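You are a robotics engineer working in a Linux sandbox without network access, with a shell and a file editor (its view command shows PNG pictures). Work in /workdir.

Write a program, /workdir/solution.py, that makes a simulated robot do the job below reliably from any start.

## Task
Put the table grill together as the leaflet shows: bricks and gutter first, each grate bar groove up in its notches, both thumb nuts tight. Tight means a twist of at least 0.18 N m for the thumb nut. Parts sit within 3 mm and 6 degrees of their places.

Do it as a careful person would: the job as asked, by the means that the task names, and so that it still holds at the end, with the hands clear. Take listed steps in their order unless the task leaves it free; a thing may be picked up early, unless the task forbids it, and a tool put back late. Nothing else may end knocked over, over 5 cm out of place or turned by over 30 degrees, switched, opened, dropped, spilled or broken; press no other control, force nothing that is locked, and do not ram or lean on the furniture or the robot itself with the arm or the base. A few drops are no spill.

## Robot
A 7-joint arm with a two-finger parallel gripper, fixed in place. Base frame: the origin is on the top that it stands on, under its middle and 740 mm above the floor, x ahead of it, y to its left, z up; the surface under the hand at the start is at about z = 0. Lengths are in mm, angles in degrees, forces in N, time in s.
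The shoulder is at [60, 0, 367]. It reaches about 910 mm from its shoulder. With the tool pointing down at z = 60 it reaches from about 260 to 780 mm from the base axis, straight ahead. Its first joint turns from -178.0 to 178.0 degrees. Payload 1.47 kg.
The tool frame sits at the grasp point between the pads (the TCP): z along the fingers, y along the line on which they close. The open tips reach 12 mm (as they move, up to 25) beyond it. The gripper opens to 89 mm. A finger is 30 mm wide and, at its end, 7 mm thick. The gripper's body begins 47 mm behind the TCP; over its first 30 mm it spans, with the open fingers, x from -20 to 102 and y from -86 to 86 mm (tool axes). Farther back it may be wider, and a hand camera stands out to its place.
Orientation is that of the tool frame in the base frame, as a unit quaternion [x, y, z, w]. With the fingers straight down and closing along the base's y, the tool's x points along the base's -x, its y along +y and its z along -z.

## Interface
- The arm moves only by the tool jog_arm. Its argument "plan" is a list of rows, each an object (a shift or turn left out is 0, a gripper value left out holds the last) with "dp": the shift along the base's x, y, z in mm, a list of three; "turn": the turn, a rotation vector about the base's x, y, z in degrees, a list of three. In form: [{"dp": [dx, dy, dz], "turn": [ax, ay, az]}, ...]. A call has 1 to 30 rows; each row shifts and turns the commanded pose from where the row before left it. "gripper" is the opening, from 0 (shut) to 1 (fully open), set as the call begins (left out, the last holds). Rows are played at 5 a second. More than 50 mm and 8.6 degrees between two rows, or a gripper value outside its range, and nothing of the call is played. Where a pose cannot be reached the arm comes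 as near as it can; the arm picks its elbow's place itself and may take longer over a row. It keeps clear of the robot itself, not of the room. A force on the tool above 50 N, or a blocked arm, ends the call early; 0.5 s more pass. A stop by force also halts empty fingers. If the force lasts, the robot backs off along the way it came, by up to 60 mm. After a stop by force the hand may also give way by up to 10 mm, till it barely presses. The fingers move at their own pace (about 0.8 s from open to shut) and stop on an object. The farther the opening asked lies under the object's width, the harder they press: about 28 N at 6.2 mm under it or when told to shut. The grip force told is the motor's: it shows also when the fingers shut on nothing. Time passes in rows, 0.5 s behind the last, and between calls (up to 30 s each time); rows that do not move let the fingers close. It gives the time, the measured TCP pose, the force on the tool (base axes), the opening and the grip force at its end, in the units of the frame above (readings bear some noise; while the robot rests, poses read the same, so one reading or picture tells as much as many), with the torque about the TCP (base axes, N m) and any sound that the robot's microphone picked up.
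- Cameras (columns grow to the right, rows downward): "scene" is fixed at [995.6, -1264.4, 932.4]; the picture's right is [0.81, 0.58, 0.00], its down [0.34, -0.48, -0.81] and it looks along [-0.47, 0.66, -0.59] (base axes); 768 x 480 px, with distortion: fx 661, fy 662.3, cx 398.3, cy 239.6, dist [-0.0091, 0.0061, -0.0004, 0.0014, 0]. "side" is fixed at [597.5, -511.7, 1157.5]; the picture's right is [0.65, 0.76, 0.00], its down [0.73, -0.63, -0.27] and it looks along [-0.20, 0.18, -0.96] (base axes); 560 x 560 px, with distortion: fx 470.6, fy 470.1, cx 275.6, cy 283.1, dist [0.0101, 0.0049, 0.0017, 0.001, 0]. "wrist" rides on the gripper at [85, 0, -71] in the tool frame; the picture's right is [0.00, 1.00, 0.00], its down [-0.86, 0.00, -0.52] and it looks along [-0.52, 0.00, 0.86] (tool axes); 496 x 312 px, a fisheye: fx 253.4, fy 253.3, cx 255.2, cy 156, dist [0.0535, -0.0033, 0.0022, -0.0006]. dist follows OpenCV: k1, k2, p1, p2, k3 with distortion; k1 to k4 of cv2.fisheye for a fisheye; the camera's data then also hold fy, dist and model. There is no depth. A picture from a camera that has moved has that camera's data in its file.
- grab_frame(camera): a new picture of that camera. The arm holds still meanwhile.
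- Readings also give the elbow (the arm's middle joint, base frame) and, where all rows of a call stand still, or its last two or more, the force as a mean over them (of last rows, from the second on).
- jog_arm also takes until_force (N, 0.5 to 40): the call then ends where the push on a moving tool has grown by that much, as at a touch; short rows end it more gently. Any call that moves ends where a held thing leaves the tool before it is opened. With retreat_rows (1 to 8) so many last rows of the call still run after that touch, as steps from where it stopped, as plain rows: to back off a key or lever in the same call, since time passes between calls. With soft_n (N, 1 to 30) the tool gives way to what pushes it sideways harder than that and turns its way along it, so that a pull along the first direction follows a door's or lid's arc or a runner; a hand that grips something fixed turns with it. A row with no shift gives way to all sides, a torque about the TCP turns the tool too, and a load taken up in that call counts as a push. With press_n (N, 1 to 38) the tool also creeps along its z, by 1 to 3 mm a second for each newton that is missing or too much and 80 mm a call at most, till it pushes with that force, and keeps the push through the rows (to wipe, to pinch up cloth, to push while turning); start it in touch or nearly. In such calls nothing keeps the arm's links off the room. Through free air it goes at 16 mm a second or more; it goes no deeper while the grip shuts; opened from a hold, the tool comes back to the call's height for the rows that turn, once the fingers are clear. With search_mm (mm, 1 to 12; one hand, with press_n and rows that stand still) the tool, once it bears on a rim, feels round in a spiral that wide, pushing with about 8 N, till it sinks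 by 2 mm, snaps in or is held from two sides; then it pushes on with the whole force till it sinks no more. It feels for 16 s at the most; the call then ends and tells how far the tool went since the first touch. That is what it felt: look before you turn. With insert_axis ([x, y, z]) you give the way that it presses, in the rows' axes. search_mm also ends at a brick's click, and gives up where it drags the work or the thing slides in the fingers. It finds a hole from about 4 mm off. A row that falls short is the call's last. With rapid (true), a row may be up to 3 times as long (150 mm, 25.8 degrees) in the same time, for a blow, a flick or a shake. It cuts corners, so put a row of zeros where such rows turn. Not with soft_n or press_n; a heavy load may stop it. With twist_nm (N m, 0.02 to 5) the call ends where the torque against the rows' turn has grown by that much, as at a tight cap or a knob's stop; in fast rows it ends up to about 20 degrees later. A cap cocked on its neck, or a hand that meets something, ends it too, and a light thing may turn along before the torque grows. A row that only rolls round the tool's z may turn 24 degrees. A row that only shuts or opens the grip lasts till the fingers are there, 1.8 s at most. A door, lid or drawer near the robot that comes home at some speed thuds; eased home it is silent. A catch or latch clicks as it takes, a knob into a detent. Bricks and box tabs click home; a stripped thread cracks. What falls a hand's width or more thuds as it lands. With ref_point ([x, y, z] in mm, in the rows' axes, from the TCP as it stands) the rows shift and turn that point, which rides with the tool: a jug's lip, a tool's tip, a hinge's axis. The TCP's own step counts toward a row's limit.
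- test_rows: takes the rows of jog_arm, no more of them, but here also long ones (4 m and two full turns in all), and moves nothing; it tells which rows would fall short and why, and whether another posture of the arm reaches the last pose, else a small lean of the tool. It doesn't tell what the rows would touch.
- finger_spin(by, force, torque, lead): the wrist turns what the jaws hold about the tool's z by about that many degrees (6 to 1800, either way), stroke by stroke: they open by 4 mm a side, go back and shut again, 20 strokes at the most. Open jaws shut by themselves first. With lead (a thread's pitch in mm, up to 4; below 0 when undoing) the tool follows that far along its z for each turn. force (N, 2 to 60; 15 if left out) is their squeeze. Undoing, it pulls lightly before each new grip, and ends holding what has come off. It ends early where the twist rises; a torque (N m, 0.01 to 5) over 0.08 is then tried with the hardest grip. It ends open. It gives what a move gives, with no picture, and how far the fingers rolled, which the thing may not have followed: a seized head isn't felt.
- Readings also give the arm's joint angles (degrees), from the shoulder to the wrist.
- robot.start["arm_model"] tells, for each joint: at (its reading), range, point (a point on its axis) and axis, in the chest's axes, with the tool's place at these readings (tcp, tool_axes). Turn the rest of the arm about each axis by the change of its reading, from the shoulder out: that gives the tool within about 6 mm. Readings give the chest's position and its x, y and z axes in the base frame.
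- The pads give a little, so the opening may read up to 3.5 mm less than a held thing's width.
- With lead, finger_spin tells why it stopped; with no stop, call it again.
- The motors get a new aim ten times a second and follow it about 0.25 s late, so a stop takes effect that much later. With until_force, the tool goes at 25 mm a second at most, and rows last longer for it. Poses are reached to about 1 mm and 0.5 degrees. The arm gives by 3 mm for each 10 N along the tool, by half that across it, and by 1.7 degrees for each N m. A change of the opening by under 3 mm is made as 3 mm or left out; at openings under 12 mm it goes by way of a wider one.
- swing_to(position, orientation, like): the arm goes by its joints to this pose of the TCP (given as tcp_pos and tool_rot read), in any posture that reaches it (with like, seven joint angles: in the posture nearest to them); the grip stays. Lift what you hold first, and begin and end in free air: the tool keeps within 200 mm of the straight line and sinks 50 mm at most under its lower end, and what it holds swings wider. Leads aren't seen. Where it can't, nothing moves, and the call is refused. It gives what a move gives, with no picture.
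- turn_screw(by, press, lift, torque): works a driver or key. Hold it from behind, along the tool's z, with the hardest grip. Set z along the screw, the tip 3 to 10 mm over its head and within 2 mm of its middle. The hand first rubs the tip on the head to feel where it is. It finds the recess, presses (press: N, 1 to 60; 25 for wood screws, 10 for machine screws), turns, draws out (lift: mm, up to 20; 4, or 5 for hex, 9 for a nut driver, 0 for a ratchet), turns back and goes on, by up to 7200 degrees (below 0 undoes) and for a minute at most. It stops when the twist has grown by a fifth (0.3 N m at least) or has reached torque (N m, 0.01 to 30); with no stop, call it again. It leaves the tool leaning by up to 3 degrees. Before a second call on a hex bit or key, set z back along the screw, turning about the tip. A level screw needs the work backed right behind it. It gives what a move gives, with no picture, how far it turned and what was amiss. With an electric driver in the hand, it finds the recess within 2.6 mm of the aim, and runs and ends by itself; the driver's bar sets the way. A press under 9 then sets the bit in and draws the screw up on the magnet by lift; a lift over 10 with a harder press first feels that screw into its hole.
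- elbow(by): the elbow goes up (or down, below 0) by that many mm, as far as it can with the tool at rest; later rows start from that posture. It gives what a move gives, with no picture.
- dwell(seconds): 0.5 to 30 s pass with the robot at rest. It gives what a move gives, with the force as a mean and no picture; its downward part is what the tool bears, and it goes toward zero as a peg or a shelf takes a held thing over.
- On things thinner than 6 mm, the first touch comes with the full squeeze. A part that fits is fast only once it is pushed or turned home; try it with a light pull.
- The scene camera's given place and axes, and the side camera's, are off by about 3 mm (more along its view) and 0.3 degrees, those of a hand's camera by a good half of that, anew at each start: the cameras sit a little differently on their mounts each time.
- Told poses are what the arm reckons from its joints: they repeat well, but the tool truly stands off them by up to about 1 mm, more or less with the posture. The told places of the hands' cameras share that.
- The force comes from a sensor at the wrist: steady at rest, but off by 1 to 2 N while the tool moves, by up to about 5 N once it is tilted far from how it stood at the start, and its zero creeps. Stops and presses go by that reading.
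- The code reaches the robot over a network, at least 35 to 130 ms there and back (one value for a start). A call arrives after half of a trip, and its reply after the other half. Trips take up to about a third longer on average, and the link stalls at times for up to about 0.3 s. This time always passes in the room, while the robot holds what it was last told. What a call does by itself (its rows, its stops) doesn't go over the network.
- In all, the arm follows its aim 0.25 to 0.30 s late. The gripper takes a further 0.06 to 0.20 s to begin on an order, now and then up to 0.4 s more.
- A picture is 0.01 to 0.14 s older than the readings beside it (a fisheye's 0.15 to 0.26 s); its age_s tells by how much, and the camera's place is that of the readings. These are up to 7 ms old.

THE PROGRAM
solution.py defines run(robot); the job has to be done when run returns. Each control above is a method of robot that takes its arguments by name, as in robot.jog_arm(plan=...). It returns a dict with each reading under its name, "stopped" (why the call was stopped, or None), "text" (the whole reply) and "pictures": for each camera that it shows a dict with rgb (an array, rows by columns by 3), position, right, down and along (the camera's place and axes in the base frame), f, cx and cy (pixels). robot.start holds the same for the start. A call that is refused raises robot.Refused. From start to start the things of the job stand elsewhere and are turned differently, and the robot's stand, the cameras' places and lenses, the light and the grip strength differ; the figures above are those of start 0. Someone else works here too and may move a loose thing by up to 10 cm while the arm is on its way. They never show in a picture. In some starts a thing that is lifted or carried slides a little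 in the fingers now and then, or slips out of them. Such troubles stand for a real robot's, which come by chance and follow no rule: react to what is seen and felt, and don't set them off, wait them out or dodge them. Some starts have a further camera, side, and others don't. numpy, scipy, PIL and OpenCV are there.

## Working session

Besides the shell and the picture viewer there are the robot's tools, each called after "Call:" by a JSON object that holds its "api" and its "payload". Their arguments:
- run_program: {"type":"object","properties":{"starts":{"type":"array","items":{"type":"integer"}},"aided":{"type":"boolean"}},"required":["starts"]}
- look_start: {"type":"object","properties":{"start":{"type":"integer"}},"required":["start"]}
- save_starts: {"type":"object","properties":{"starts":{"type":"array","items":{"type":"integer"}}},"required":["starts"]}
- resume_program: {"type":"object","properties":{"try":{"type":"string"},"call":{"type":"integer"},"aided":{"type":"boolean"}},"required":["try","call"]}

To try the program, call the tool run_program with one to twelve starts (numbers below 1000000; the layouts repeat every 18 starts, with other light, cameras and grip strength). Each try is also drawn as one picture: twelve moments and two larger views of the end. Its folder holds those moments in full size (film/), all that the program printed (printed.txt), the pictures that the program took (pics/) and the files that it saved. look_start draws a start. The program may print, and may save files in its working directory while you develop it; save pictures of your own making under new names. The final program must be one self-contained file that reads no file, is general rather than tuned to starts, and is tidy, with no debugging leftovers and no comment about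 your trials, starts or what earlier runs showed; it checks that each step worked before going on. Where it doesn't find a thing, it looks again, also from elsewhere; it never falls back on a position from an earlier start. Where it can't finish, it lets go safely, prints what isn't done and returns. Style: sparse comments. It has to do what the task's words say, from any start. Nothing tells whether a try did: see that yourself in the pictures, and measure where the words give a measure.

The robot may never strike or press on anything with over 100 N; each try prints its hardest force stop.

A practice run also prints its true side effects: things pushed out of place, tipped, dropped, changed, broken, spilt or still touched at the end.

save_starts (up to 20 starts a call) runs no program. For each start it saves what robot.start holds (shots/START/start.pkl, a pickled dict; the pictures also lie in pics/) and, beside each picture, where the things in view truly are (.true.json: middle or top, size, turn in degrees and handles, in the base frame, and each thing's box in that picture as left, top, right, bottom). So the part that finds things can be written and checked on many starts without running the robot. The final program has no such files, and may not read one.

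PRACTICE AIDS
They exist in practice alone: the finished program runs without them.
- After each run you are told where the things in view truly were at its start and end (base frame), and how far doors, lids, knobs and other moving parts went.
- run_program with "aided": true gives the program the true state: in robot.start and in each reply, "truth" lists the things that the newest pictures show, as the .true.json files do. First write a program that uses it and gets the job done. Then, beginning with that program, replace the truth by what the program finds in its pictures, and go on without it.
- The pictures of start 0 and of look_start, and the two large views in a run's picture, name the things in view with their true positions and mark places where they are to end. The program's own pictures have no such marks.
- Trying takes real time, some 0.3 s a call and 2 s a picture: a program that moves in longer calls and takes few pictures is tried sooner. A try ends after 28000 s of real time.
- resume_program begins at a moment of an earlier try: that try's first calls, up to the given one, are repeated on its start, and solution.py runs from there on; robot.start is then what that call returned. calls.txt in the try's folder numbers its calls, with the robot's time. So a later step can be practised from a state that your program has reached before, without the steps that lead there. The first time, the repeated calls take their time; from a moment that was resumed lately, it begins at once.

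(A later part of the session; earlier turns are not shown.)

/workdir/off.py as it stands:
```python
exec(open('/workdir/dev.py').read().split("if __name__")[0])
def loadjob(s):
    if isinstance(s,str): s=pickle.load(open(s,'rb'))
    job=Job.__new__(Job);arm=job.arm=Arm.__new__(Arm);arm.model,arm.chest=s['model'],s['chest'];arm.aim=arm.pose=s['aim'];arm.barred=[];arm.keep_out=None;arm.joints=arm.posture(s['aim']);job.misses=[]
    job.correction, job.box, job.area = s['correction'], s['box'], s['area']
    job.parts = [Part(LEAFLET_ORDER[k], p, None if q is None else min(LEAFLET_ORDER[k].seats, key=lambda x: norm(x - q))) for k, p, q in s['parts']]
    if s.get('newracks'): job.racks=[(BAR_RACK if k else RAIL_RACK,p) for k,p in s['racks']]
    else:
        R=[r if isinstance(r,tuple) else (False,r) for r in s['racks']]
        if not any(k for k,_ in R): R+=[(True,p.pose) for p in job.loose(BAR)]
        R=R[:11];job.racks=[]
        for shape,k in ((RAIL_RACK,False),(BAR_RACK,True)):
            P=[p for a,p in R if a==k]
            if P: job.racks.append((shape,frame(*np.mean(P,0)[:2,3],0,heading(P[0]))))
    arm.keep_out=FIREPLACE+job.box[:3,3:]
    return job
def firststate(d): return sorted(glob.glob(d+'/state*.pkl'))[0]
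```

```bash
cd /workdir; ls runs/056_start122 | head -80; grep -n "" runs/056_start122/log.txt | tail -70 | cut -c1-220
```

```text
calls.txt
drop0164.pkl
drop0477.pkl
drop0487.pkl
drop0497.pkl
drop0507.pkl
drop0517.pkl
drop0527.pkl
drop0537.pkl
drop0547.pkl
drop0557.pkl
film
film.png
fits.pkl
log.txt
pics
printed.txt
solution.py
state0024.pkl
state0047.pkl
state0070.pkl
state0093.pkl
state0118.pkl
state0143.pkl
state0154.pkl
state0200.pkl
state0223.pkl
state0246.pkl
state0269.pkl
state0292.pkl
state0315.pkl
state0338.pkl
state0361.pkl
state0384.pkl
state0408.pkl
state0432.pkl
state0456.pkl
state0467.pkl
state0586.pkl
view0003.pkl
view0006.pkl
view0009.pkl
view0012.pkl
view0015.pkl
view0018.pkl
view0021.pkl
view0024.pkl
view0028.pkl
view0031.pkl
view0038.pkl
view0047.pkl
view0051.pkl
view0054.pkl
view0061.pkl
view0070.pkl
view0074.pkl
view0077.pkl
view0084.pkl
view0093.pkl
view0097.pkl
view0100.pkl
view0107.pkl
view0118.pkl
view0122.pkl
view0125.pkl
view0132.pkl
view0143.pkl
view0147.pkl
view0150.pkl
view0158.pkl
view0161.pkl
view0164.pkl
view0168.pkl
view0171.pkl
view0177.pkl
view0180.pkl
view0187.pkl
view0200.pkl
view0204.pkl
view0207.pkl
1272:    TEXT None
1273:    #577 t=1051.5 finger_spin 0 {'by': 450, 'torque': 0.26, 'lead': 1} p=[253.3, -453.0, 133.2] w=38.4/0.0 F=[0.4, 0.1, 0.4] M=[0.0, 0.07, 0.0]  fingers rolled=450.0 strokes=4
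1274:    #578 t=1052.3 jog_arm 1 {'until_force': 5} p=[253.2, -453.0, 133.2] w=38.4/0.1 F=[0.3, 0.0, 0.4] M=[0.0, 0.06, 0.0] 
1275:    TEXT None
1276:    #579 t=1089.9 finger_spin 0 {'by': 450, 'torque': 0.26, 'lead': 1} p=[253.1, -453.4, 131.3] w=38.4/0.2 F=[0.5, 0.2, 0.3] M=[-0.03, 0.08, 0.01]  fingers rolled=450.0 strokes=4
1277:    #580 t=1090.7 jog_arm 1 {'until_force': 5} p=[253.9, -452.8, 132.7] w=38.4/0.0 F=[0.5, 0.0, 0.2] M=[0.0, 0.08, 0.0] 
1278:    TEXT None
1279:    #581 t=1120.1 finger_spin 0 {'by': 450, 'torque': 0.26, 'lead': 1} p=[252.8, -453.3, 131.1] w=38.4/0.0 F=[0.3, 0.2, 0.3] M=[-0.03, 0.05, 0.0]  fingers rolled=450.0 strokes=4
1280:    #582 t=1120.9 jog_arm 1 {'until_force': 5} p=[252.8, -453.3, 131.1] w=38.4/0.1 F=[0.3, 0.3, 0.4] M=[-0.04, 0.05, 0.0] 
1281:    TEXT the twist at the wrist rose to the torque asked for
1282:    #583 t=1157.2 finger_spin 0 {'by': 450, 'torque': 0.26, 'lead': 1} p=[253.3, -453.2, 130.6] w=38.4/0.0 F=[0.1, 0.1, 0.2] M=[0.01, 0.01, 0.0] the twist at the wrist rose to the torque asked for fingers rolled=377
1283:    #584 t=1158.6 jog_arm 3 {'gripper': 0.365990990990991} p=[253.3, -453.2, 130.6] w=32.4/0.0 F=[0.1, 0.2, 0.1] M=[-0.01, 0.02, 0.0] 
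1284:    #585 t=1160.0 jog_arm 4 {} p=[253.5, -453.1, 166.8] w=32.4/0.0 F=[0.5, 0.1, 0.3] M=[-0.01, 0.09, 0.0] 
1285:    #586 t=1160.9 jog_arm 1 {} p=[253.1, -453.1, 193.1] w=32.4/0.1 F=[0.2, 0.2, 0.4] M=[-0.02, 0.03, 0.01] 
1286:DONE thumb nut call 586 real 1316
1287:    #587 t=1164.3 swing_to 0 {} p=[462.6, -379.5, 209.4] w=32.4/0.1 F=[-0.6, 0.3, 1.1] M=[-0.04, -0.01, -0.01] J=[-45  17  -2 120  29  32 -70] 
1288:    #588 t=1165.3 jog_arm 2 {} p=[462.5, -379.5, 209.1] w=32.4/0.0 F=[-0.5, 0.3, 1.0] M=[-0.03, 0.0, -0.01] 
1289:  LOOK 589 aim error [ 0.05  0.31 -0.11  0.   -0.04  0.  ]
1290:  search thumb nut []
1291:    #590 t=1167.1 swing_to 0 {} p=[462.0, -99.7, 209.0] w=32.4/0.1 F=[-0.1, 0.5, 0.6] M=[-0.04, 0.02, 0.0] J=[-24  -8  12 155  24  15 -35] 
1292:    #591 t=1168.2 jog_arm 2 {} p=[462.5, -100.2, 209.1] w=32.4/0.1 F=[-0.4, 0.6, 0.6] M=[-0.07, -0.02, -0.01] J=[-24  -8  11 154  24  15 -35] 
1293:  LOOK 592 aim error [ 0.05 -0.39 -0.11  0.25  0.08 -0.07]
1294:  search thumb nut []
1295:    #593 t=1170.7 swing_to 0 {} p=[423.5, -408.6, 209.2] w=32.4/0.0 F=[-0.2, 0.4, 0.7] M=[-0.06, 0.02, -0.02] J=[-52  17   0 120  29  34 -75] 
1296:    #594 t=1172.5 jog_arm 2 {} p=[422.6, -409.7, 209.1] w=32.4/0.1 F=[-0.4, 0.5, 0.7] M=[-0.07, -0.01, -0.02] 
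1297:  LOOK 595 aim error [ 0.15  0.11 -0.11 -0.07 -0.04 -0.25]
1298:  search thumb nut []
1299:    #596 t=1175.0 swing_to 0 {} p=[422.7, -130.4, 209.0] w=32.4/0.0 F=[-0.3, 0.4, 0.9] M=[-0.05, 0.01, -0.01] J=[-18 -13  -2 160  23  16 -41] 
1300:    #597 t=1176.8 jog_arm 2 {} p=[422.3, -129.8, 209.1] w=32.4/0.1 F=[-0.3, 0.4, 0.9] M=[-0.05, 0.01, -0.01] J=[-18 -13  -2 160  23  16 -41] 
1301:  LOOK 598 aim error [-0.15  0.01 -0.11  0.   -0.04  0.  ]
1302:  search thumb nut []
1303:    #599 t=1178.8 swing_to 0 {} p=[462.5, 0.5, 209.5] w=32.4/0.0 F=[-0.1, 0.5, 1.0] M=[-0.05, 0.03, -0.02] J=[-40 -13  46 157  30  15 -22] 
1304:    #600 t=1179.8 jog_arm 2 {} p=[462.3, 0.4, 209.1] w=32.4/0.0 F=[-0.1, 0.6, 0.9] M=[-0.08, 0.04, -0.02] J=[-40 -13  46 157  30  15 -22] 
1305:  LOOK 601 aim error [-0.15  0.21 -0.11  0.04  0.08 -0.23]
1306:  search thumb nut []
1307:    #602 t=1182.7 swing_to 0 {} p=[387.7, -11.0, 220.2] w=32.4/0.1 F=[0.5, 0.1, 0.4] M=[-0.01, 0.08, 0.02] J=[ -30  -18   23  153   23   48 -114] 
1308:    #603 t=1183.7 jog_arm 2 {} p=[387.9, -11.0, 220.2] w=32.4/0.1 F=[0.5, 0.0, 0.3] M=[0.0, 0.08, 0.02] J=[ -30  -18   23  153   23   48 -114] 
1309:  LOOK 604 aim error [-0.14  0.19 -0.12 -0.02  0.09 -0.07]
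1310:  search thumb nut []
1311:    #605 t=1186.6 swing_to 0 {} p=[337.0, -59.6, 220.0] w=32.4/0.0 F=[-0.3, 0.1, 0.8] M=[0.0, -0.01, 0.01] J=[-13 -37   0 171   3  36 -16] 
1312:    #606 t=1187.6 jog_arm 2 {} p=[337.1, -59.7, 220.0] w=32.4/0.1 F=[-0.2, 0.1, 0.8] M=[0.0, 0.01, 0.01] J=[-13 -37   0 171   3  36 -16] 
1313:  LOOK 607 aim error [ 0.44  0.11 -0.32 -0.12  0.13  0.1 ]
1314:  search thumb nut []
1315:    #608 t=1189.5 swing_to 0 {} p=[356.8, -290.1, 220.3] w=32.4/0.1 F=[0.1, 0.4, 0.5] M=[-0.06, 0.04, -0.01] J=[-44  -5  -3 144  12  35 -57] 
1316:    #609 t=1190.5 jog_arm 2 {} p=[357.1, -289.8, 220.1] w=32.4/0.1 F=[0.1, 0.4, 0.5] M=[-0.06, 0.04, 0.0] 
1317:  LOOK 610 aim error [ 0.44  0.01 -0.22  0.22  0.13  0.13]
1318:  search thumb nut []
1319:    #611 t=1192.2 swing_to 0 {} p=[462.5, -410.5, 209.5] w=32.4/0.1 F=[-0.1, 0.4, 1.0] M=[-0.05, 0.05, -0.01] J=[-50  21   1 115  27  34 -70] 
1320:    #612 t=1193.2 jog_arm 2 {} p=[462.2, -410.0, 209.4] w=32.4/0.1 F=[-0.2, 0.4, 0.7] M=[-0.05, 0.03, -0.01] 
1321:  LOOK 613 aim error [-0.25 -0.19  0.19  0.04 -0.15 -0.23]
1322:  search thumb nut []
1323:    #614 t=1196.5 swing_to 0 {} p=[428.4, -534.0, 209.0] w=32.4/0.0 F=[0.3, 0.3, 0.4] M=[-0.02, 0.05, 0.0] J=[-51  32  -2  98 -19  35  52] 
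1324:    #615 t=1197.6 jog_arm 2 {} p=[428.5, -533.9, 209.4] w=32.4/0.0 F=[0.4, 0.3, 0.4] M=[-0.02, 0.07, -0.01] 
1325:  LOOK 616 aim error [ 0.46  0.32  0.19 -0.03  0.33  0.02]
1326:  search thumb nut []
1327:    #617 t=1199.0 swing_to 0 {} p=[257.5, -574.4, 209.3] w=32.4/0.0 F=[0.2, 0.3, 0.4] M=[-0.01, 0.04, 0.0] J=[-67  24  -3 113 -13  25  31] 
1328:    #618 t=1200.1 jog_arm 2 {} p=[258.2, -574.4, 209.2] w=32.4/0.0 F=[0.2, 0.5, 0.1] M=[-0.07, 0.03, 0.0] 
1329:  LOOK 619 aim error [ 0.16 -0.18 -0.01 -0.11 -0.12 -0.23]
1330:  search thumb nut []
1331:Traceback (most recent call last):
1332:  File "solution.py", line 2110, in run
1333:    try: job.install(kind)
1334:         ~~~~~~~~~~~^^^^^^
1335:  File "solution.py", line 1954, in g
1336:    r = f(*a, **k)
1337:  File "solution.py", line 1906, in install
1338:    raise Trouble(f"no {kind.name} was found")
1339:<run_path>.Trouble: no thumb nut was found
1340:
1341:    #621 t=1201.5 jog_arm 3 {} p=[257.8, -574.4, 250.2] w=32.4/0.1 F=[0.2, 0.0, 0.3] M=[0.02, 0.04, 0.0] 
```

```bash
cd /workdir; grep -n "#45[6-9]\|#46[0-9] \|#47[0-9] " -A2 runs/056_start122/log.txt | cut -c1-200 | head -90; cat vw.py; ls runs/056_start122/film
```

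```text
871:    #457 t=788.6 jog_arm 3 {'gripper': 0.43355855855855857} p=[288.4, -126.2, 189.1] w=38.9/0.1 F=[0.3, 0.4, 0.4] M=[-0.05, 0.06, 0.0] J=[-30 -29   2 169   2  40 152] 
872:    #458 t=793.0 swing_to 0 {} p=[428.3, -205.9, 183.6] w=38.9/0.0 F=[0.2, 0.6, 0.4] M=[-0.08, 0.04, 0.01] J=[-27   5  -3 138   0  37 -29] 
873:    #459 t=794.0 jog_arm 2 {} p=[428.1, -205.9, 183.6] w=38.9/0.0 F=[0.0, 0.5, 0.4] M=[-0.07, 0.02, 0.01] 
874-  LOOK 460 aim error [-0.49  0.54 -0.37 -0.11 -0.11 -0.11]
875-  search thumb nut [1.81]
--
877:    #461 t=800.0 jog_arm 26 {'until_force': 8} p=[428.2, -205.8, 59.1] w=38.9/0.1 F=[0.2, 0.2, 0.6] M=[-0.03, 0.05, 0.01] 
878:    #462 t=801.0 jog_arm 2 {} p=[428.4, -206.1, 59.2] w=38.9/0.0 F=[0.2, 0.2, 0.5] M=[-0.03, 0.05, 0.01] 
879-  LOOK 463 aim error [ 0.02  0.88  0.23 -0.11 -0.   -0.11]
880-  refine thumb nut share 0.87 change [-0.07 -0.13 -0.    0.   -0.   -0.  ] at [ 428.31 -207.11    0.  ] -0.00
--
882:    #464 t=803.7 jog_arm 10 {'until_force': 5} p=[428.5, -206.0, 29.1] w=38.9/0.2 F=[0.3, -0.1, 0.6] M=[0.02, 0.05, 0.02] 
883:    #465 t=805.3 jog_arm 3 {'gripper': 0.0} p=[428.5, -206.0, 29.1] w=25.2/28.2 F=[0.3, 0.2, 1.0] M=[0.01, 0.06, 0.02] 
884:    #466 t=806.6 jog_arm 3 {} p=[427.9, -205.9, 53.1] w=25.2/28.0 F=[0.2, 0.1, -0.4] M=[0.01, 0.04, 0.01] 
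885:    #467 t=808.5 jog_arm 5 {} p=[428.4, -206.0, 184.4] w=0.0/22.8 F=[0.4, 0.0, 0.6] M=[0.01, 0.06, 0.01] stopped in row 5: the held thing left the tool; the commanded pose is  heard=thud
886-FELL 467 thumb nut from [ 428. -206.  155.]
887:    #468 t=810.1 jog_arm 3 {'gripper': 0.13513513513513514} p=[428.4, -206.0, 184.3] w=12.0/0.1 F=[0.3, 0.0, 0.6] M=[0.01, 0.06, 0.01] 
888:    #469 t=811.8 swing_to 0 {} p=[372.0, -321.4, 225.4] w=12.0/0.0 F=[-0.5, 0.2, 1.4] M=[-0.03, 0.01, -0.01] J=[-40  -2  -9 141  30  31 -74] 
889:    #470 t=812.9 jog_arm 2 {} p=[372.5, -321.3, 225.4] w=12.0/0.2 F=[-0.5, 0.4, 1.0] M=[-0.06, -0.01, -0.01] 
890-  LOOK 471 aim error [-0.01 -0.37 -0.16  0.13  0.19  0.02]
891:    #472 t=814.5 swing_to 0 {} p=[373.1, -90.6, 225.7] w=12.0/0.0 F=[-0.7, 0.5, 0.9] M=[-0.06, -0.04, -0.03] J=[-22 -31   7 170  24  23 -36] 
892:    #473 t=815.6 jog_arm 2 {} p=[373.4, -91.0, 225.8] w=12.0/0.1 F=[-0.6, 0.3, 1.0] M=[-0.04, -0.03, -0.02] J=[-22 -31   7 170  24  23 -36] 
893-  LOOK 474 aim error [ 0.43 -0.07  0.24  0.13 -0.04  0.02]
894:    #475 t=817.7 swing_to 0 {} p=[372.7, -205.6, 225.8] w=12.0/0.0 F=[-0.6, 0.4, 0.8] M=[-0.04, -0.04, -0.02] J=[-34 -18  -2 158  27  25 -59] 
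895:    #476 t=818.7 jog_arm 2 {} p=[372.8, -205.6, 225.8] w=12.0/0.1 F=[-0.7, 0.4, 0.7] M=[-0.05, -0.04, -0.02] 
896-  LOOK 477 aim error [ 0.06  0.33  0.24  0.13 -0.04  0.02]
897-  nutspot 0.56 [ 292. -192.   18.]
--
958:    #478 t=823.7 jog_arm 3 {'gripper': 0.13513513513513514} p=[372.8, -205.6, 225.8] w=12.0/0.1 F=[-0.5, 0.4, 0.8] M=[-0.04, -0.01, -0.02] 
959:    #479 t=825.5 swing_to 0 {} p=[437.7, -207.8, 225.0] w=12.0/0.2 F=[-0.3, 0.3, 1.0] M=[-0.04, 0.01, -0.01] J=[-31  -6   1 148  27  23 -54] 
960-    #480 t=826.5 jog_arm 2 {} p=[437.7, -207.7, 225.0] w=12.0/0.0 F=[-0.4, 0.3, 1.0] M=[-0.05, 0.0, -0.01] 
961-  LOOK 481 aim error [ 0.19  0.65 -0.56  0.13 -0.04  0.02]
"""vw.py run:call ... : the whole views of sightings with the found pose"""
exec(open('/workdir/off.py').read())
ims=[]
for a in sys.argv[1:]:
    r,n=a.split(':');r=r.replace('_','_start');d=pickle.load(open(f'runs/{r}/drop{int(n):04d}.pkl','rb'));kind=LEAFLET_ORDER[d['kind']]
    row=[draw(loadview(r,k),[(kind.shape,d['found'])] if d['found'] is not False else [],1) for k in d['views']]
    ims+=row+[0*row[0]]*(3-len(row))
sheet(ims,3)
00_0s.png
01_48s.png
02_86s.png
03_130s.png
04_192s.png
05_275s.png
06_402s.png
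07_559s.png
08_775s.png
09_913s.png
10_1090s.png
11_1202s.png
```

View /workdir/runs/056_start122/film.png

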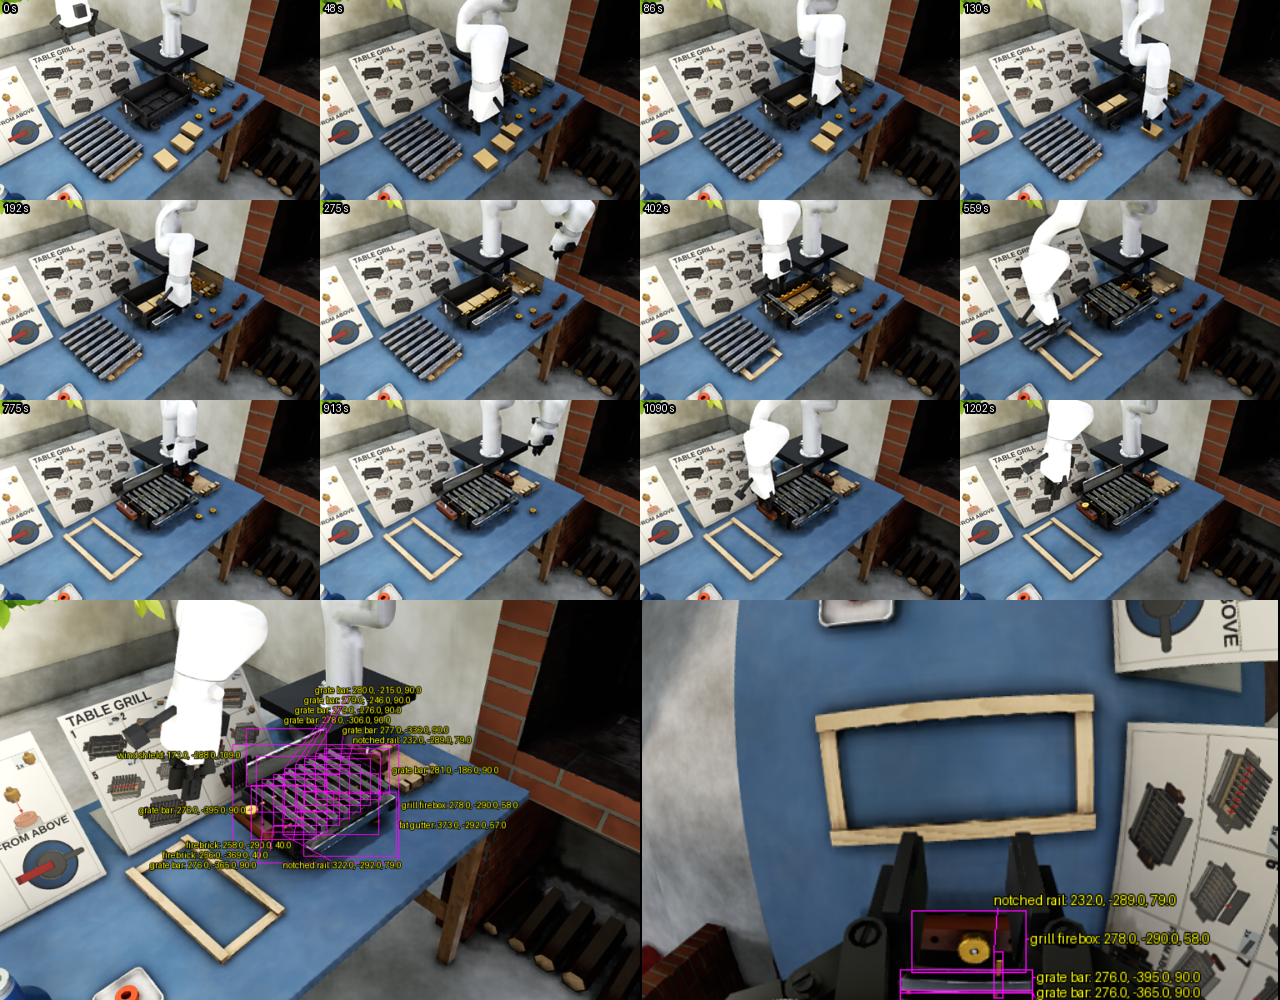

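```bash
cd /workdir; rm -f v/a.png; python vw.py 056_122:477 056_122:487 056_122:497 056_122:507; sed -n 897,957p runs/056_start122/log.txt | cut -c1-160 | head -40
```

```text
  nutspot 0.56 [ 292. -192.   18.]
  nutspot 0.56 [ 287. -197.   25.]
  nutsnap 0.00 [ 292.9 -191.2   17. ] h -146 tilt 58 y_z -0.00
  nutsnap 0.00 [ 290.1 -193.1   19.1] h -146 tilt 122 y_z -0.00
  nutsnap 0.00 [ 291.5 -192.2   16.1] h -180 tilt 0 y_z 0.00
  nutsnap 0.00 [ 291.5 -192.2   20.1] h 180 tilt 180 y_z 0.00
  nutsnap 0.00 [ 286.5 -192.2   13. ] h 0 tilt 90 y_z 0.00
  nutsnap 0.00 [ 289.5 -192.2   13. ] h 0 tilt 90 y_z 0.00
  nutsnap 0.00 [ 292.5 -192.2   13. ] h 0 tilt 90 y_z 0.00
  nutsnap 0.00 [ 286.8 -193.9   13. ] h 18 tilt 90 y_z 0.00
  nutsnap 0.00 [ 289.6 -192.9   13. ] h 18 tilt 90 y_z 0.00
  nutsnap 0.00 [ 292.5 -191.8   13. ] h 18 tilt 90 y_z 0.00
  nutsnap 0.00 [ 287.7 -195.4   13. ] h 40 tilt 90 y_z 0.00
  nutsnap 0.00 [ 290.  -193.5   13. ] h 40 tilt 90 y_z 0.00
  nutsnap 0.00 [ 292.3 -191.5   13. ] h 40 tilt 90 y_z 0.00
  nutsnap 0.00 [ 289.  -196.5   13. ] h 63 tilt 90 y_z 0.00
  nutsnap 0.00 [ 290.5 -193.9   13. ] h 63 tilt 90 y_z 0.00
  nutsnap 0.00 [ 292.  -191.3   13. ] h 63 tilt 90 y_z 0.00
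  nutsnap 0.00 [ 290.7 -197.1   13. ] h 60 tilt 90 y_z 0.00
  nutsnap 0.00 [ 291.2 -194.1   13. ] h 60 tilt 90 y_z 0.00
  nutsnap 0.00 [ 291.7 -191.2   13. ] h 60 tilt 90 y_z 0.00
  nutsnap 0.00 [ 292.4 -197.1   13. ] h 106 tilt 90 y_z 0.00
  nutsnap 0.00 [ 291.9 -194.1   13. ] h 106 tilt 90 y_z 0.00
  nutsnap 0.00 [ 291.3 -191.2   13. ] h 106 tilt 90 y_z 0.00
  nutsnap 0.00 [ 294.  -196.5   13. ] h 117 tilt 90 y_z 0.00
  nutsnap 0.00 [ 292.5 -193.9   13. ] h 117 tilt 90 y_z 0.00
  nutsnap 0.00 [ 291.  -191.3   13. ] h 117 tilt 90 y_z 0.00
  nutsnap 0.00 [ 295.3 -195.4   13. ] h 146 tilt 90 y_z 0.00
  nutsnap 0.00 [ 293.1 -193.5   13. ] h 146 tilt 90 y_z 0.00
  nutsnap 0.00 [ 290.8 -191.5   13. ] h 146 tilt 90 y_z 0.00
  nutsnap 0.00 [ 296.2 -193.9   13. ] h 169 tilt 90 y_z 0.00
  nutsnap 0.00 [ 293.4 -192.9   13. ] h 169 tilt 90 y_z 0.00
  nutsnap 0.00 [ 290.6 -191.8   13. ] h 169 tilt 90 y_z 0.00
  nutsnap 0.00 [ 296.5 -192.2   13. ] h 180 tilt 90 y_z 0.00
  nutsnap 0.00 [ 293.5 -192.2   13. ] h 180 tilt 90 y_z 0.00
  nutsnap 0.00 [ 290.5 -192.2   13. ] h 180 tilt 90 y_z 0.00
  nutsnap 0.00 [ 296.2 -190.5   13. ] h -161 tilt 90 y_z -0.00
  nutsnap 0.00 [ 293.4 -191.5   13. ] h -161 tilt 90 y_z -0.00
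  nutsnap 0.00 [ 290.6 -192.5   13. ] h -161 tilt 90 y_z -0.00
  nutsnap 0.00 [ 295.3 -189.    13. ] h -134 tilt 90 y_z 0.00
```

View /workdir/v/a.png

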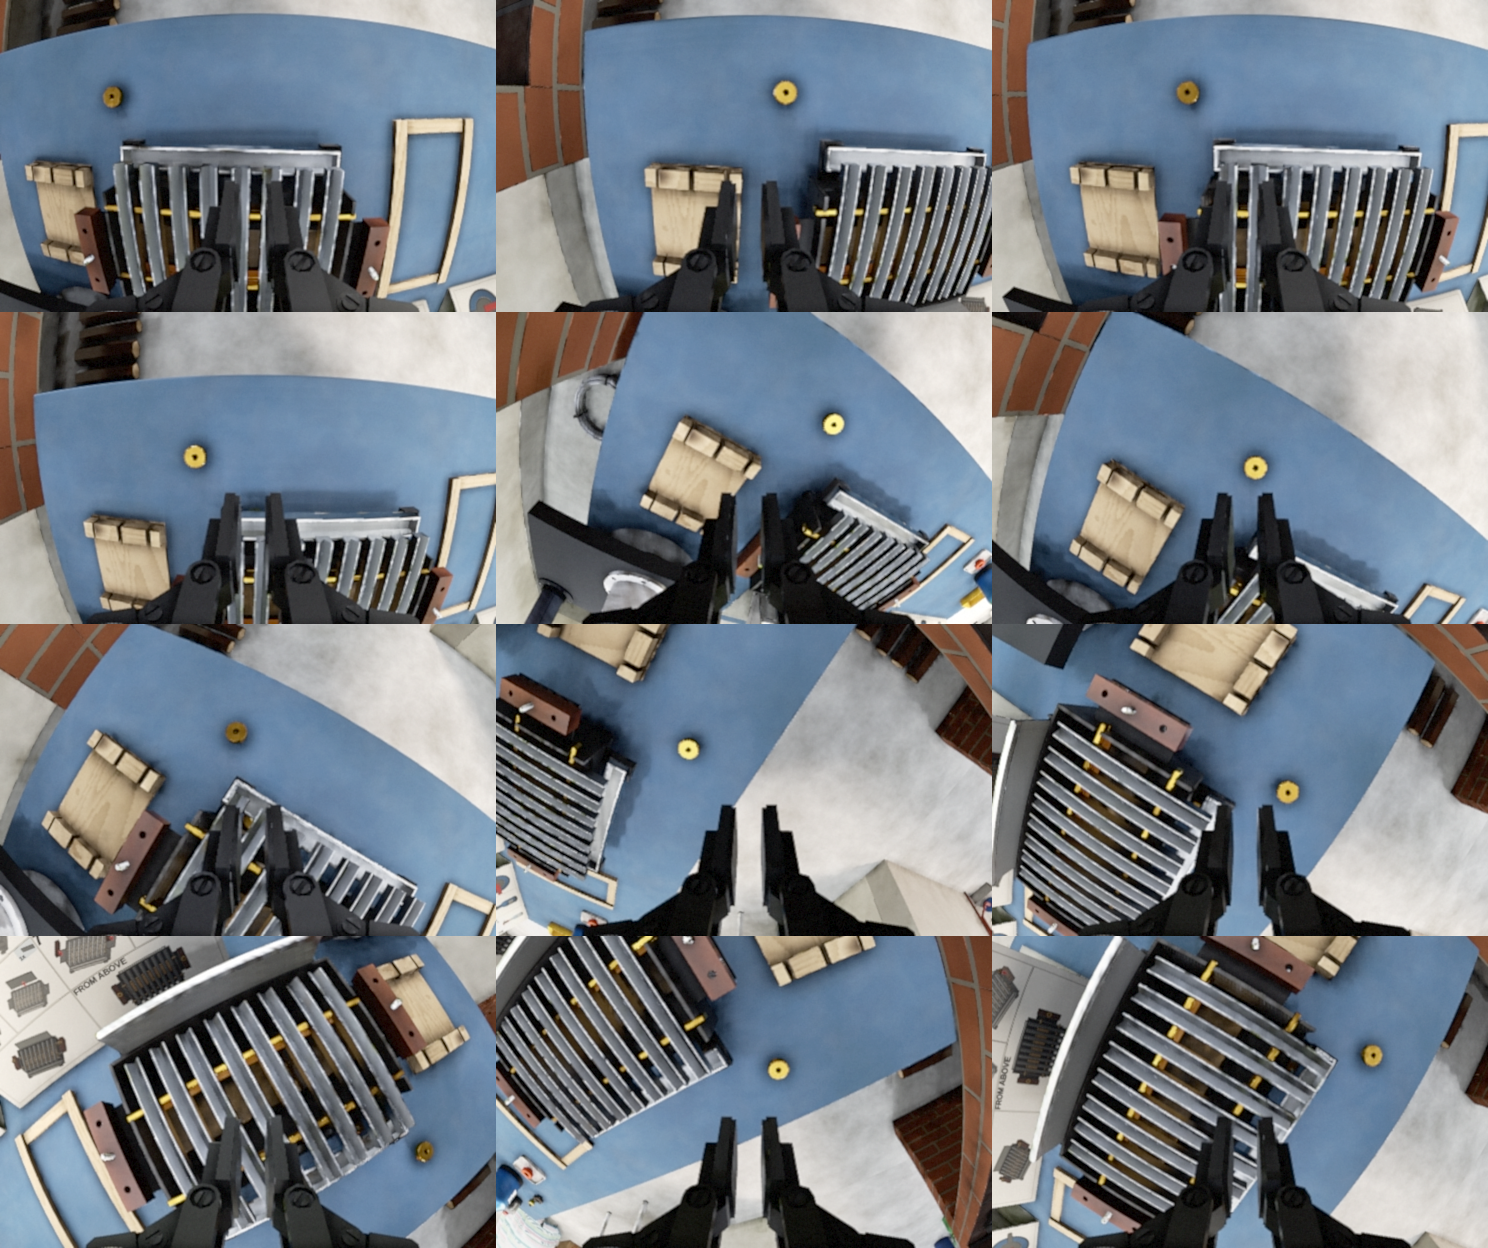

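```bash
cd /workdir; tail -30 runs/056_start122/printed.txt | cut -c1-400; rm -f v/a.png; python vw.py 056_122:517 056_122:527 056_122:537 056_122:547 056_122:557
```

```text
n install
    raise Trouble(f"no {kind.name} was found")
<run_path>.Trouble: no thumb nut was found

[0, 0, 0, 0, 0, 0, 1]
```

View /workdir/v/a.png

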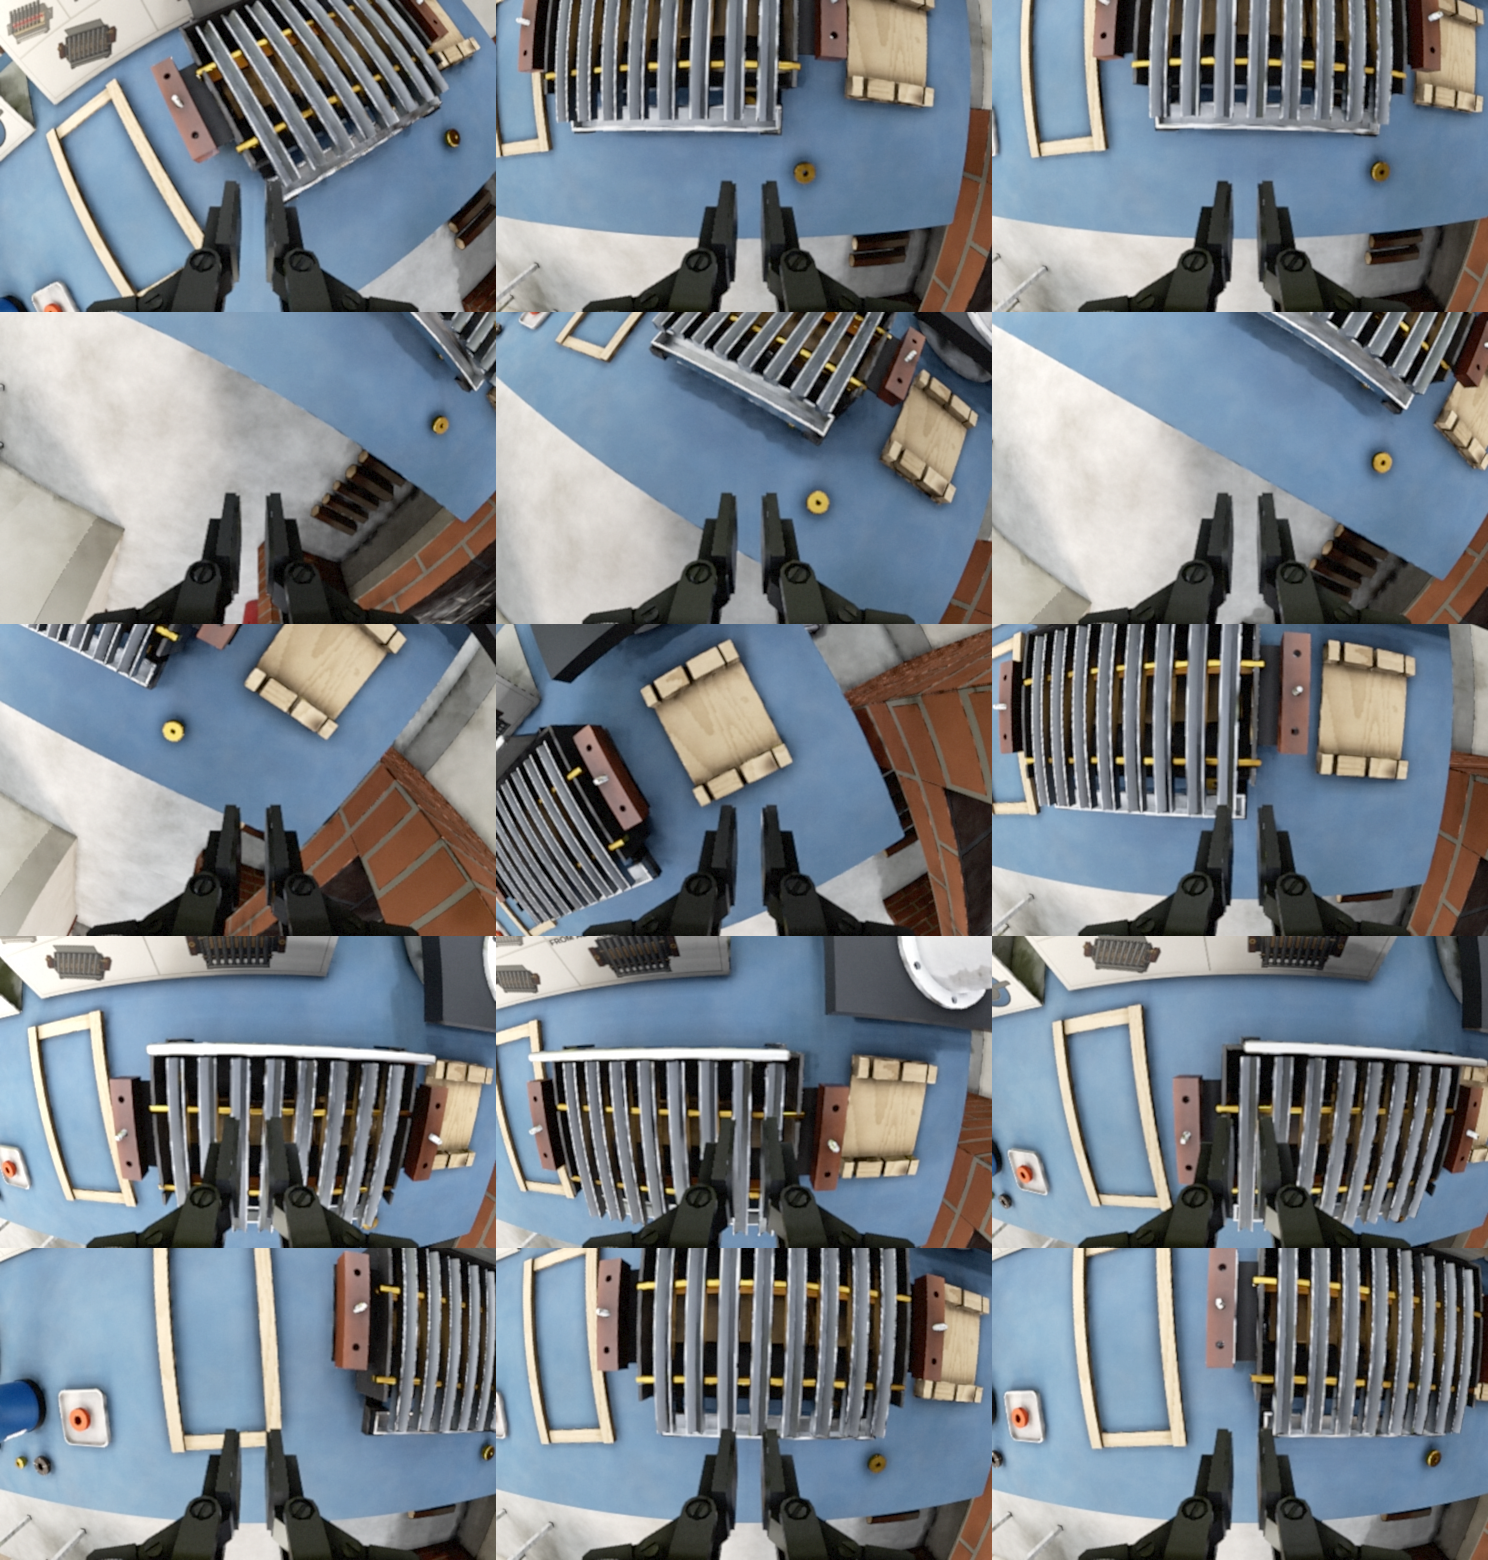

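```bash
cd /workdir; grep -n "refine firebox\|search firebox\|^DONE\|refind" runs/056_start121/log.txt | cut -c1-170 | tail -60; cat src/t_debug.py | head -120
```

```text
141:DONE firebrick call 50 real 100
181:DONE firebrick call 75 real 142
218:DONE firebrick call 98 real 178
290:DONE fat gutter call 141 real 262
360:DONE notched rail call 177 real 319
493:DONE notched rail call 250 real 437
541:DONE grate bar call 278 real 482
604:DONE grate bar call 317 real 541
645:DONE grate bar call 342 real 578
683:DONE grate bar call 365 real 610
721:DONE grate bar call 388 real 649
759:DONE grate bar call 411 real 687
797:DONE grate bar call 434 real 723
838:DONE grate bar call 457 real 759
897:DONE wind shield call 493 real 818
935:DONE handle call 517 real 860


import pickle, time, os, traceback
np.set_printoptions(precision=2, suppress=True, linewidth=200)
LOG = open('log.txt', 'w'); VIEWS = []; NCALL = [0]; T0 = time.time()
def log(*a): print(*a, file=LOG, flush=True)
def v6(p): return to_vector(p)
KNOWN = ("joints allow a turn about the tool's z of", 'stopped', 'text', 't', 'tcp_pos', 'tool_rot', 'ft_force', 'mean force', 'wrist_torque', 'gripper_width', 'gripper_force', 'joint angles', 'elbow', 'chest position', 'chest axes', 'pictures', 'truth')
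class Proxy:
    def __init__(s, r): s.r = r; s.start = r.start; s.Refused = r.Refused; s._g = 0
    def __getattr__(s, n):
        def call(**k):
            NCALL[0] += 1
            try: r = getattr(s.r, n)(**k)
            except s.Refused as e: log('REFUSED', NCALL[0], n, np.round(k.get('position', 0)), np.round(k.get('like', 0)), e); raise
            if n != 'grab_frame':
                if n == 'finger_spin': log('    TEXT', r['stopped'])
                o = {a: b for a, b in k.items() if a not in ('plan', 'like', 'orientation', 'position')}
                log(f"    #{NCALL[0]} t={r.get('t')} {n} {len(k.get('plan', ()))} {o} p={r['tcp_pos']} w={r['gripper_width']}/{r['gripper_force']} F={r['ft_force']} M={r['wrist_torque']}" + (f" J={np.round(r['joint angles']).astype(int)}" if n == 'swing_to' or r['tcp_pos'][1] > -170 else ''), (r['stopped'] or '')[:70],
                    *[f'{a}={b}' for a, b in r.items() if a not in KNOWN and 'stopped' not in a])
            s.last = r; s.grip = r.get('gripper_force', getattr(s, '_g', 0)); s._g = s.grip
            return r
        return call
def spy(owner, name, fmt):
    f = owner[name] if isinstance(owner, dict) else getattr(owner, name)
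    def g(*a, **k):
        r = f(*a, **k)
        try: fmt(r, *a, **k)
        except Exception: log(traceback.format_exc())
        return r
    if isinstance(owner, dict): owner[name] = g
    else: setattr(owner, name, g)
def state(job):
    return dict(newracks=True, correction=job.correction, box=job.box, area=job.area, racks=[(s is BAR_RACK, p) for s, p in job.racks], model=job.arm.model, chest=job.arm.chest, aim=job.arm.aim,
                parts=[(LEAFLET_ORDER.index(p.kind), p.pose, p.seat) for p in job.parts])
def on_look(view, job, *a):
    view.n = NCALL[0]
    pickle.dump(dict(pic=job.arm.robot.last['pictures']['wrist'], pose=job.arm.pose, w=job.arm.width, state=state(job), truth=job.arm.robot.last.get('truth')), open(f'view{NCALL[0]:04d}.pkl', 'wb'))
    log(f'  LOOK {NCALL[0]}', 'aim error', difference(job.arm.aim, job.arm.pose))
    for t in job.arm.robot.last.get('truth') or ():
        c = apply(inv(job.arm.pose), t['centre'])
        if norm(c) < 85 and job.arm.robot.grip > 5: log('  TRUE in hand', t['name'], c, 'yaw %.0f' % ((t['yaw'] - heading(job.arm.pose) + 45) % 90 - 45), 'tilt', t['tilt'])
spy(Job, 'look', on_look)
def shape_name(s): return next((k.name for k in LEAFLET_ORDER if k.shape is s), 'box')
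def on_refine(r, views, shape, pose, spread, things=(), axes=np.eye(4), credit=0):
    if len(views) > 1: return
    log(f'  refine {shape_name(shape)} share {r[1]:.2f} change', v6(inv(pose @ axes) @ r[0] @ axes), 'at', r[0][:3, 3], '%.2f' % heading(r[0]))
    pickle.dump((views[0].n, shape_name(shape), pose, r[0]), open('fits.pkl', 'ab'))
spy(globals(), 'refine', on_refine)
spy(globals(), 'slide', lambda r, view, shape, pose, *a: log('  slide %.2f' % (inv(pose) @ r)[0, 3]))
spy(globals(), 'search', lambda r, view, shape, *a: log('  search', shape_name(shape), np.array([x[0] for x in r])))
spy(Job, 'plan', lambda r, job, part, grips, *a, **k: log(f'  plan {part.kind.name}', r and f'grip {grips.index(r.grip)} take psi %.0f give psi %.0f' % (heading(r.take @ r.grip.pose), heading(job.box @ r.goal @ r.grip.pose))))
spy(Job, 'refind_firebox', lambda r, job, part: log('  REFIND'))
_lower = Job.lower
def lower(job, kind, goal, entry, slack):
    arm = job.arm; mv = arm.move; tries = []
    def move(pose, step=30.0, **o):
        r = mv(pose, step, **o)
        if o.get('until_force') == 1.5:
            d = difference(goal, arm.pose); R = job.box[:3, :3].T
            tries.append(1); log('  TRY uvz', R @ d[:3], 'rot', R @ d[3:], 'F', R @ arm.robot.last['ft_force'], 'M', R @ arm.robot.last['wrist_torque'])
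        return r
    arm.move = move
    try: r = _lower(job, kind, goal, entry, slack)
    finally: del arm.move
    log('  LOWER', r, len(tries))
    if r and FEEL and entry in (12, 22, 35) and arm.holding:
        home = arm.aim; arm.move(raised(home, 4)); mid = arm.aim; out = []
        for axis in (0, 1):
            e = job.box[:3, axis]; ends = []
            for sign in (1, -1):
                arm.move(frame(*e * 3.5 * sign) @ mid, step=0.5, until_force=1.5)
                ends.append(difference(goal, arm.pose)[:3] @ e); arm.move(mid)
            out += ['uv'[axis], np.array(ends), 'mid %.2f' % np.mean(ends)]
        log('  WINDOW', entry, *out); arm.move(home, step=1)
    return r
Job.lower = lower
spy(Job, 'pick', lambda r, job, part, grip: log('  HELD', r))
spy(Job, 'find_in_hand', lambda r, job, view, part: log('  INHAND', part.kind.name, '0 lifted'))
spy(Job, 'is_still_there', lambda r, job, part: log('  THERE', part.kind.name, r))
spy(Job, 'draw_out', lambda r, job, part, *a: log('DRAWN', part.kind.name))
spy(Job, 'put_down', lambda r, *a: log('PUT BACK'))
spy(Job, 'is_seated', lambda r, *a: log('  SEATED', r))
_prepare = Job.prepare
def prepare(job):
    _prepare(job)
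Job.prepare = prepare
FEEL = False; EXTRA = []
def on_install(r, job, kind):
    log(f'DONE {kind.name} call {NCALL[0]} real {time.time() - T0:.0f}')
    pickle.dump(state(job), open(f'state{NCALL[0]:04d}.pkl', 'wb'))
spy(Job, 'install', on_install)
spy(Job, 'prepare', lambda r, job: (log('PREPARED call', NCALL[0], v6(job.correction), [job.missing(k) for k in LEAFLET_ORDER]), pickle.dump(state(job), open(f'state{NCALL[0]:04d}.pkl', 'wb'))))
def restore(robot, path):
    s = pickle.load(open(path, 'rb')); robot.start = dict(robot.start, arm_model=s['model']); robot.start['chest position'] = s['chest']
    NCALL[0] = int(path[-8:-4]); job = Job(robot); job.arm.aim = s['aim']
    job.correction, job.box, job.area, job.racks = s['correction'], s['box'], s['area'], [(BAR_RACK if k else RAIL_RACK, p) for k, p in s['racks']]
    if not s.get('newracks'): job.racks = [(r, frame(*np.mean(P, 0)[:2, 3], 0, heading(P[0]))) for r in (RAIL_RACK, BAR_RACK) if (P := [p for a, p in job.racks[:11] if a is r and (r is RAIL_RACK or p[1, 3] < -400)])]
    job.arm.keep_out = FIREPLACE + job.box[:3, 3:]
    job.parts = [Part(LEAFLET_ORDER[k], p, None if q is None else min(LEAFLET_ORDER[k].seats, key=lambda x: norm(x - q))) for k, p, q in s['parts']]
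    return job
def desc(kind, p): return f'{kind.middle(p).round(1)} h {heading(p):.0f} tilt {tilt(p):.0f} y_z {p[2, 1]:.2f}'
def true_near(job, kind, p):
    T = [t for t in job.arm.robot.last.get('truth') or () if kind.name.split()[-1] in t['name']]
    t = min(T, key=lambda t: norm(np.array(t['centre']) - kind.middle(p)), default=None)
    return t and (t['centre'], t['yaw'], t['tilt'])
_around = Job.look_around
def around(job, kind, pose):
    views = _around(job, kind, pose); job.seen = [v.n for v in views]; return views
Job.look_around = around
_sight = Job.sight
def sight(job, part):
    guess = part.pose; r = _sight(job, part)
    log('SIGHT', part.kind.name, r, job.seen, desc(part.kind, part.pose), 'true', true_near(job, part.kind, part.pose))
    pickle.dump(dict(kind=LEAFLET_ORDER.index(part.kind), fell=guess, found=r and part.pose, views=job.seen, truth=job.arm.robot.last.get('truth'), part=job.parts.index(part), label=LABEL[0]), open(f'drop{NCALL[0]:04d}.pkl', 'wb'))
    return r
Job.sight = sight; LABEL = [None]
spy(Sighting, 'discover', lambda r, *a: log('  discover', np.array([x[0] for x in r])))
spy(Sighting, 'settle', lambda r, *a: log('  settle %.2f' % r[1]))
spy(NutSighting, 'settle', lambda r, *a: log('  nutspot %.2f' % r[0], r[1][:3, 3].round()) if r[0] > 0.5 else 0)
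```

```bash
cd /workdir; cat src/b_models.py | sed -n 1,130p
```

```text
FULL_OPENING = 88.8
STRAIGHTEST_ELBOW = 35
CAMERA_PLACE = (85, 0, -71)
WRIST = (0, 0, -270)


def tips(opening):
    """How far the finger tips stand beyond the TCP."""
    return np.sqrt(55 ** 2 - (opening / 2 - 9) ** 2) - 29.9


@functools.cache
def hand(opening):
    y, z = opening / 2, tips(opening)
    fingers = cuboids((-15.5, 15.5, y, y + 7, z - 38, z), (-8.5, 8.5, y, y + 13.5, z - 38, z - 8),
                      (-15, 15, y + 1, y + 18, z - 53, z - 38), (-14.5, 14.5, y / 2, y + 33, z - 68, z - 50),
                      (-7, 7, y + 26, y + 53, z - 90, z - 62), (-24, 33, -53, 53, -110, -47), mirror="y")
    rest = cuboids((-58, -30, -18, 18, -122, -80), (66, 114, -16, 16, -102, -64), (-40, 66, -45, 45, -180, -100))
    return Shape(np.vstack([fingers, rest]), core=fingers + (-1.5, 1.5))


def firebox():
    """x runs from ear to ear and y toward the back wall; the origin is on the table."""
    body = cuboids((126.3, 130, -85, 85, 26, 78), (126.3, 130, -85, -69, 78, 100), (126.3, 130, -61, 21, 78, 100),
                   (126.3, 130, 29, 85, 78, 100), (-126.3, 126.3, 81, 85, 26, 100), (-126.3, 126.3, -85, -81, 26, 74),
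                   (-126.3, 126.3, -81, 81, 26, 29.5), (130, 178, -50, 50, 73, 76),
                   (-120.5, 120.5, 28.2, 30.7, 29.5, 35), (-120.5, 120.5, -30.7, -28.2, 29.5, 35),
                   (38.3, 40.9, -28.2, 28.2, 29.5, 35), (118, 120.5, -28.2, 28.2, 29.5, 35),
                   (100, 124, -132.8, -85, 43, 46), (121.2, 124, -130, -101.8, 46, 58),
                   (100, 124, -132.8, -130, 46, 58), (100, 124, -101.8, -99, 46, 58),
                   (96.5, 111.2, 90, 92.5, 62, 96), (111.2, 114.4, 85, 92.5, 62, 99.5), mirror="x")
    pegs = cuboids((161, 167, -3, 3, 76, 116), (161.5, 166.5, 32.5, 37.5, 76, 89), mirror="xy")
    return Shape(np.vstack([body, pegs]), outline(body, 4))


def rail():
    teeth = [(x - 6, x + 6, -3, 3, 20, 29) for x in (0, 30, 60, 90)]
    solid = cuboids((-125, 125, -3, 3, 0, 14), (-135, 135, -3, 3, 14, 20), (114, 135, -3, 3, 20, 29), *teeth,
                    mirror="x")
    return Shape(solid, outline(solid))


def block(length, width, height):
    solid = cuboids((-length / 2, length / 2, -width / 2, width / 2, 0, height))
    return Shape(solid, outline(solid))


def rack(*rows):
    solid = cuboids(*rows, mirror="xy")
    return Shape(solid, outline(solid, 4))


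def handle():
    shape = block(110, 24, 24)
    shape.edges = np.vstack([shape.edges] + [circle(x, 24, 3.65, 10) for x in (-35, 0, 35)])
    return shape


def nut():
    solid = cuboids((-13, 13, -5, 5, 4, 16), (-5, 5, -13, 13, 4, 16), (-10.5, 10.5, -10.5, 10.5, 4, 16),
                    (-7, 7, -7, 7, 0, 4))
    core = cuboids((-12, 12, -4, 4, 4, 16), (-4, 4, -12, 12, 4, 16), (-9, 9, -9, 9, 4, 16),
                   (-5.5, 5.5, -5.5, 5.5, 0, 4))
    return Shape(solid, np.vstack([circle(0, 16, 13, 32), circle(0, 16, 3.5, 12)]), core)


def gutter():
    solid = cuboids((-120, 120, -13, 13, 0, 1.5), (-120, 120, 10.5, 13, 0, 22), (117.5, 120, -13, 13, 0, 22),
                    mirror="xy")
    filled = block(240, 26, 22)
    return Shape(solid, filled.edges, core=filled.solid)


def shield():
    solid = cuboids((-110, 110, -1.5, 1.5, 0, 80), (-110, 110, -4, 4, 80, 88))
    far, near = (circle(x, 85, 3.3, 20) for x in (-108.4, 105.4))  # where the round ends show, seen from +x
    rim = [line((-106, y, 85), (106, y, 85)) for y in (-3.3, 3.3)] + [far[far[:, 0] < -109.6], near[near[:, 0] > 106.6]]
    return Shape(solid, np.vstack(rim), core=cuboids((-109, 109, -1.5, 1.5, 0, 80), (-107, 107, -3, 3, 80, 85)))


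def bar():
    solid = cuboids((-95, 95, -8, 8, 0, 16), (-41, 41, -3, 3, -5, 0))
    core = cuboids((-95, 95, -8, 8, 0, 8), (-95, 95, 7, 8, 8, 16), mirror="y")
    edges = outline(solid[:1])
    grooves = [line((x, 0, 9), (x, y, 16), 1.5) for x in (-95, 95) for y in (-6.2, 6.2)]
    return Shape(solid, np.vstack([edges[(edges[:, 4] == 0) | (edges[:, 2] == 0)], *grooves]), core)


def ramp(value, low, high):
    return np.clip((value - low) / (high - low), 0, 1)


def yellowish(red, green, blue):
    return ramp((green - blue) / (green + blue), 0.02, 0.06)


def creamy(red, green, blue):
    return yellowish(red, green, blue) * ramp(red, 70, 140)


def golden(red, green, blue):
    return ramp((green - blue) / (green + blue), 0.1, 0.2)


def brassy(red, green, blue):
    return ramp((green - blue) / (green + blue) - (red - green) / (red + green), 0.04, 0.16) * ramp(green, 35, 65)


def reddish(red, green, blue):
    return ramp((red - green) / (red + green), 0.02, 0.07) * ramp((red - blue) / (red + blue), 0, 0.04)


def dark(red, green, blue):
    return 1 - blue / 255


def silvery(red, green, blue):
    return ramp(np.abs((red - blue) / (red + blue) + 0.02), 0.11, 0.05) * ramp(red, 40, 200)


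class Grip:
    """Where the shut finger tips meet on a part. `pose` is the tool's to the part, `held` the part's to the tool.

    A grip with a `lie` is given in that frame, and is meant for a part that has fallen.
    """

    def __init__(self, width, spare, tip, yaw=0, pitch=0, roll=0, cost=0, lie=None):
        base, aside = np.eye(4) if lie is None else lie, 1.5 * np.sign(tip[1]) * (yaw == 0)
```

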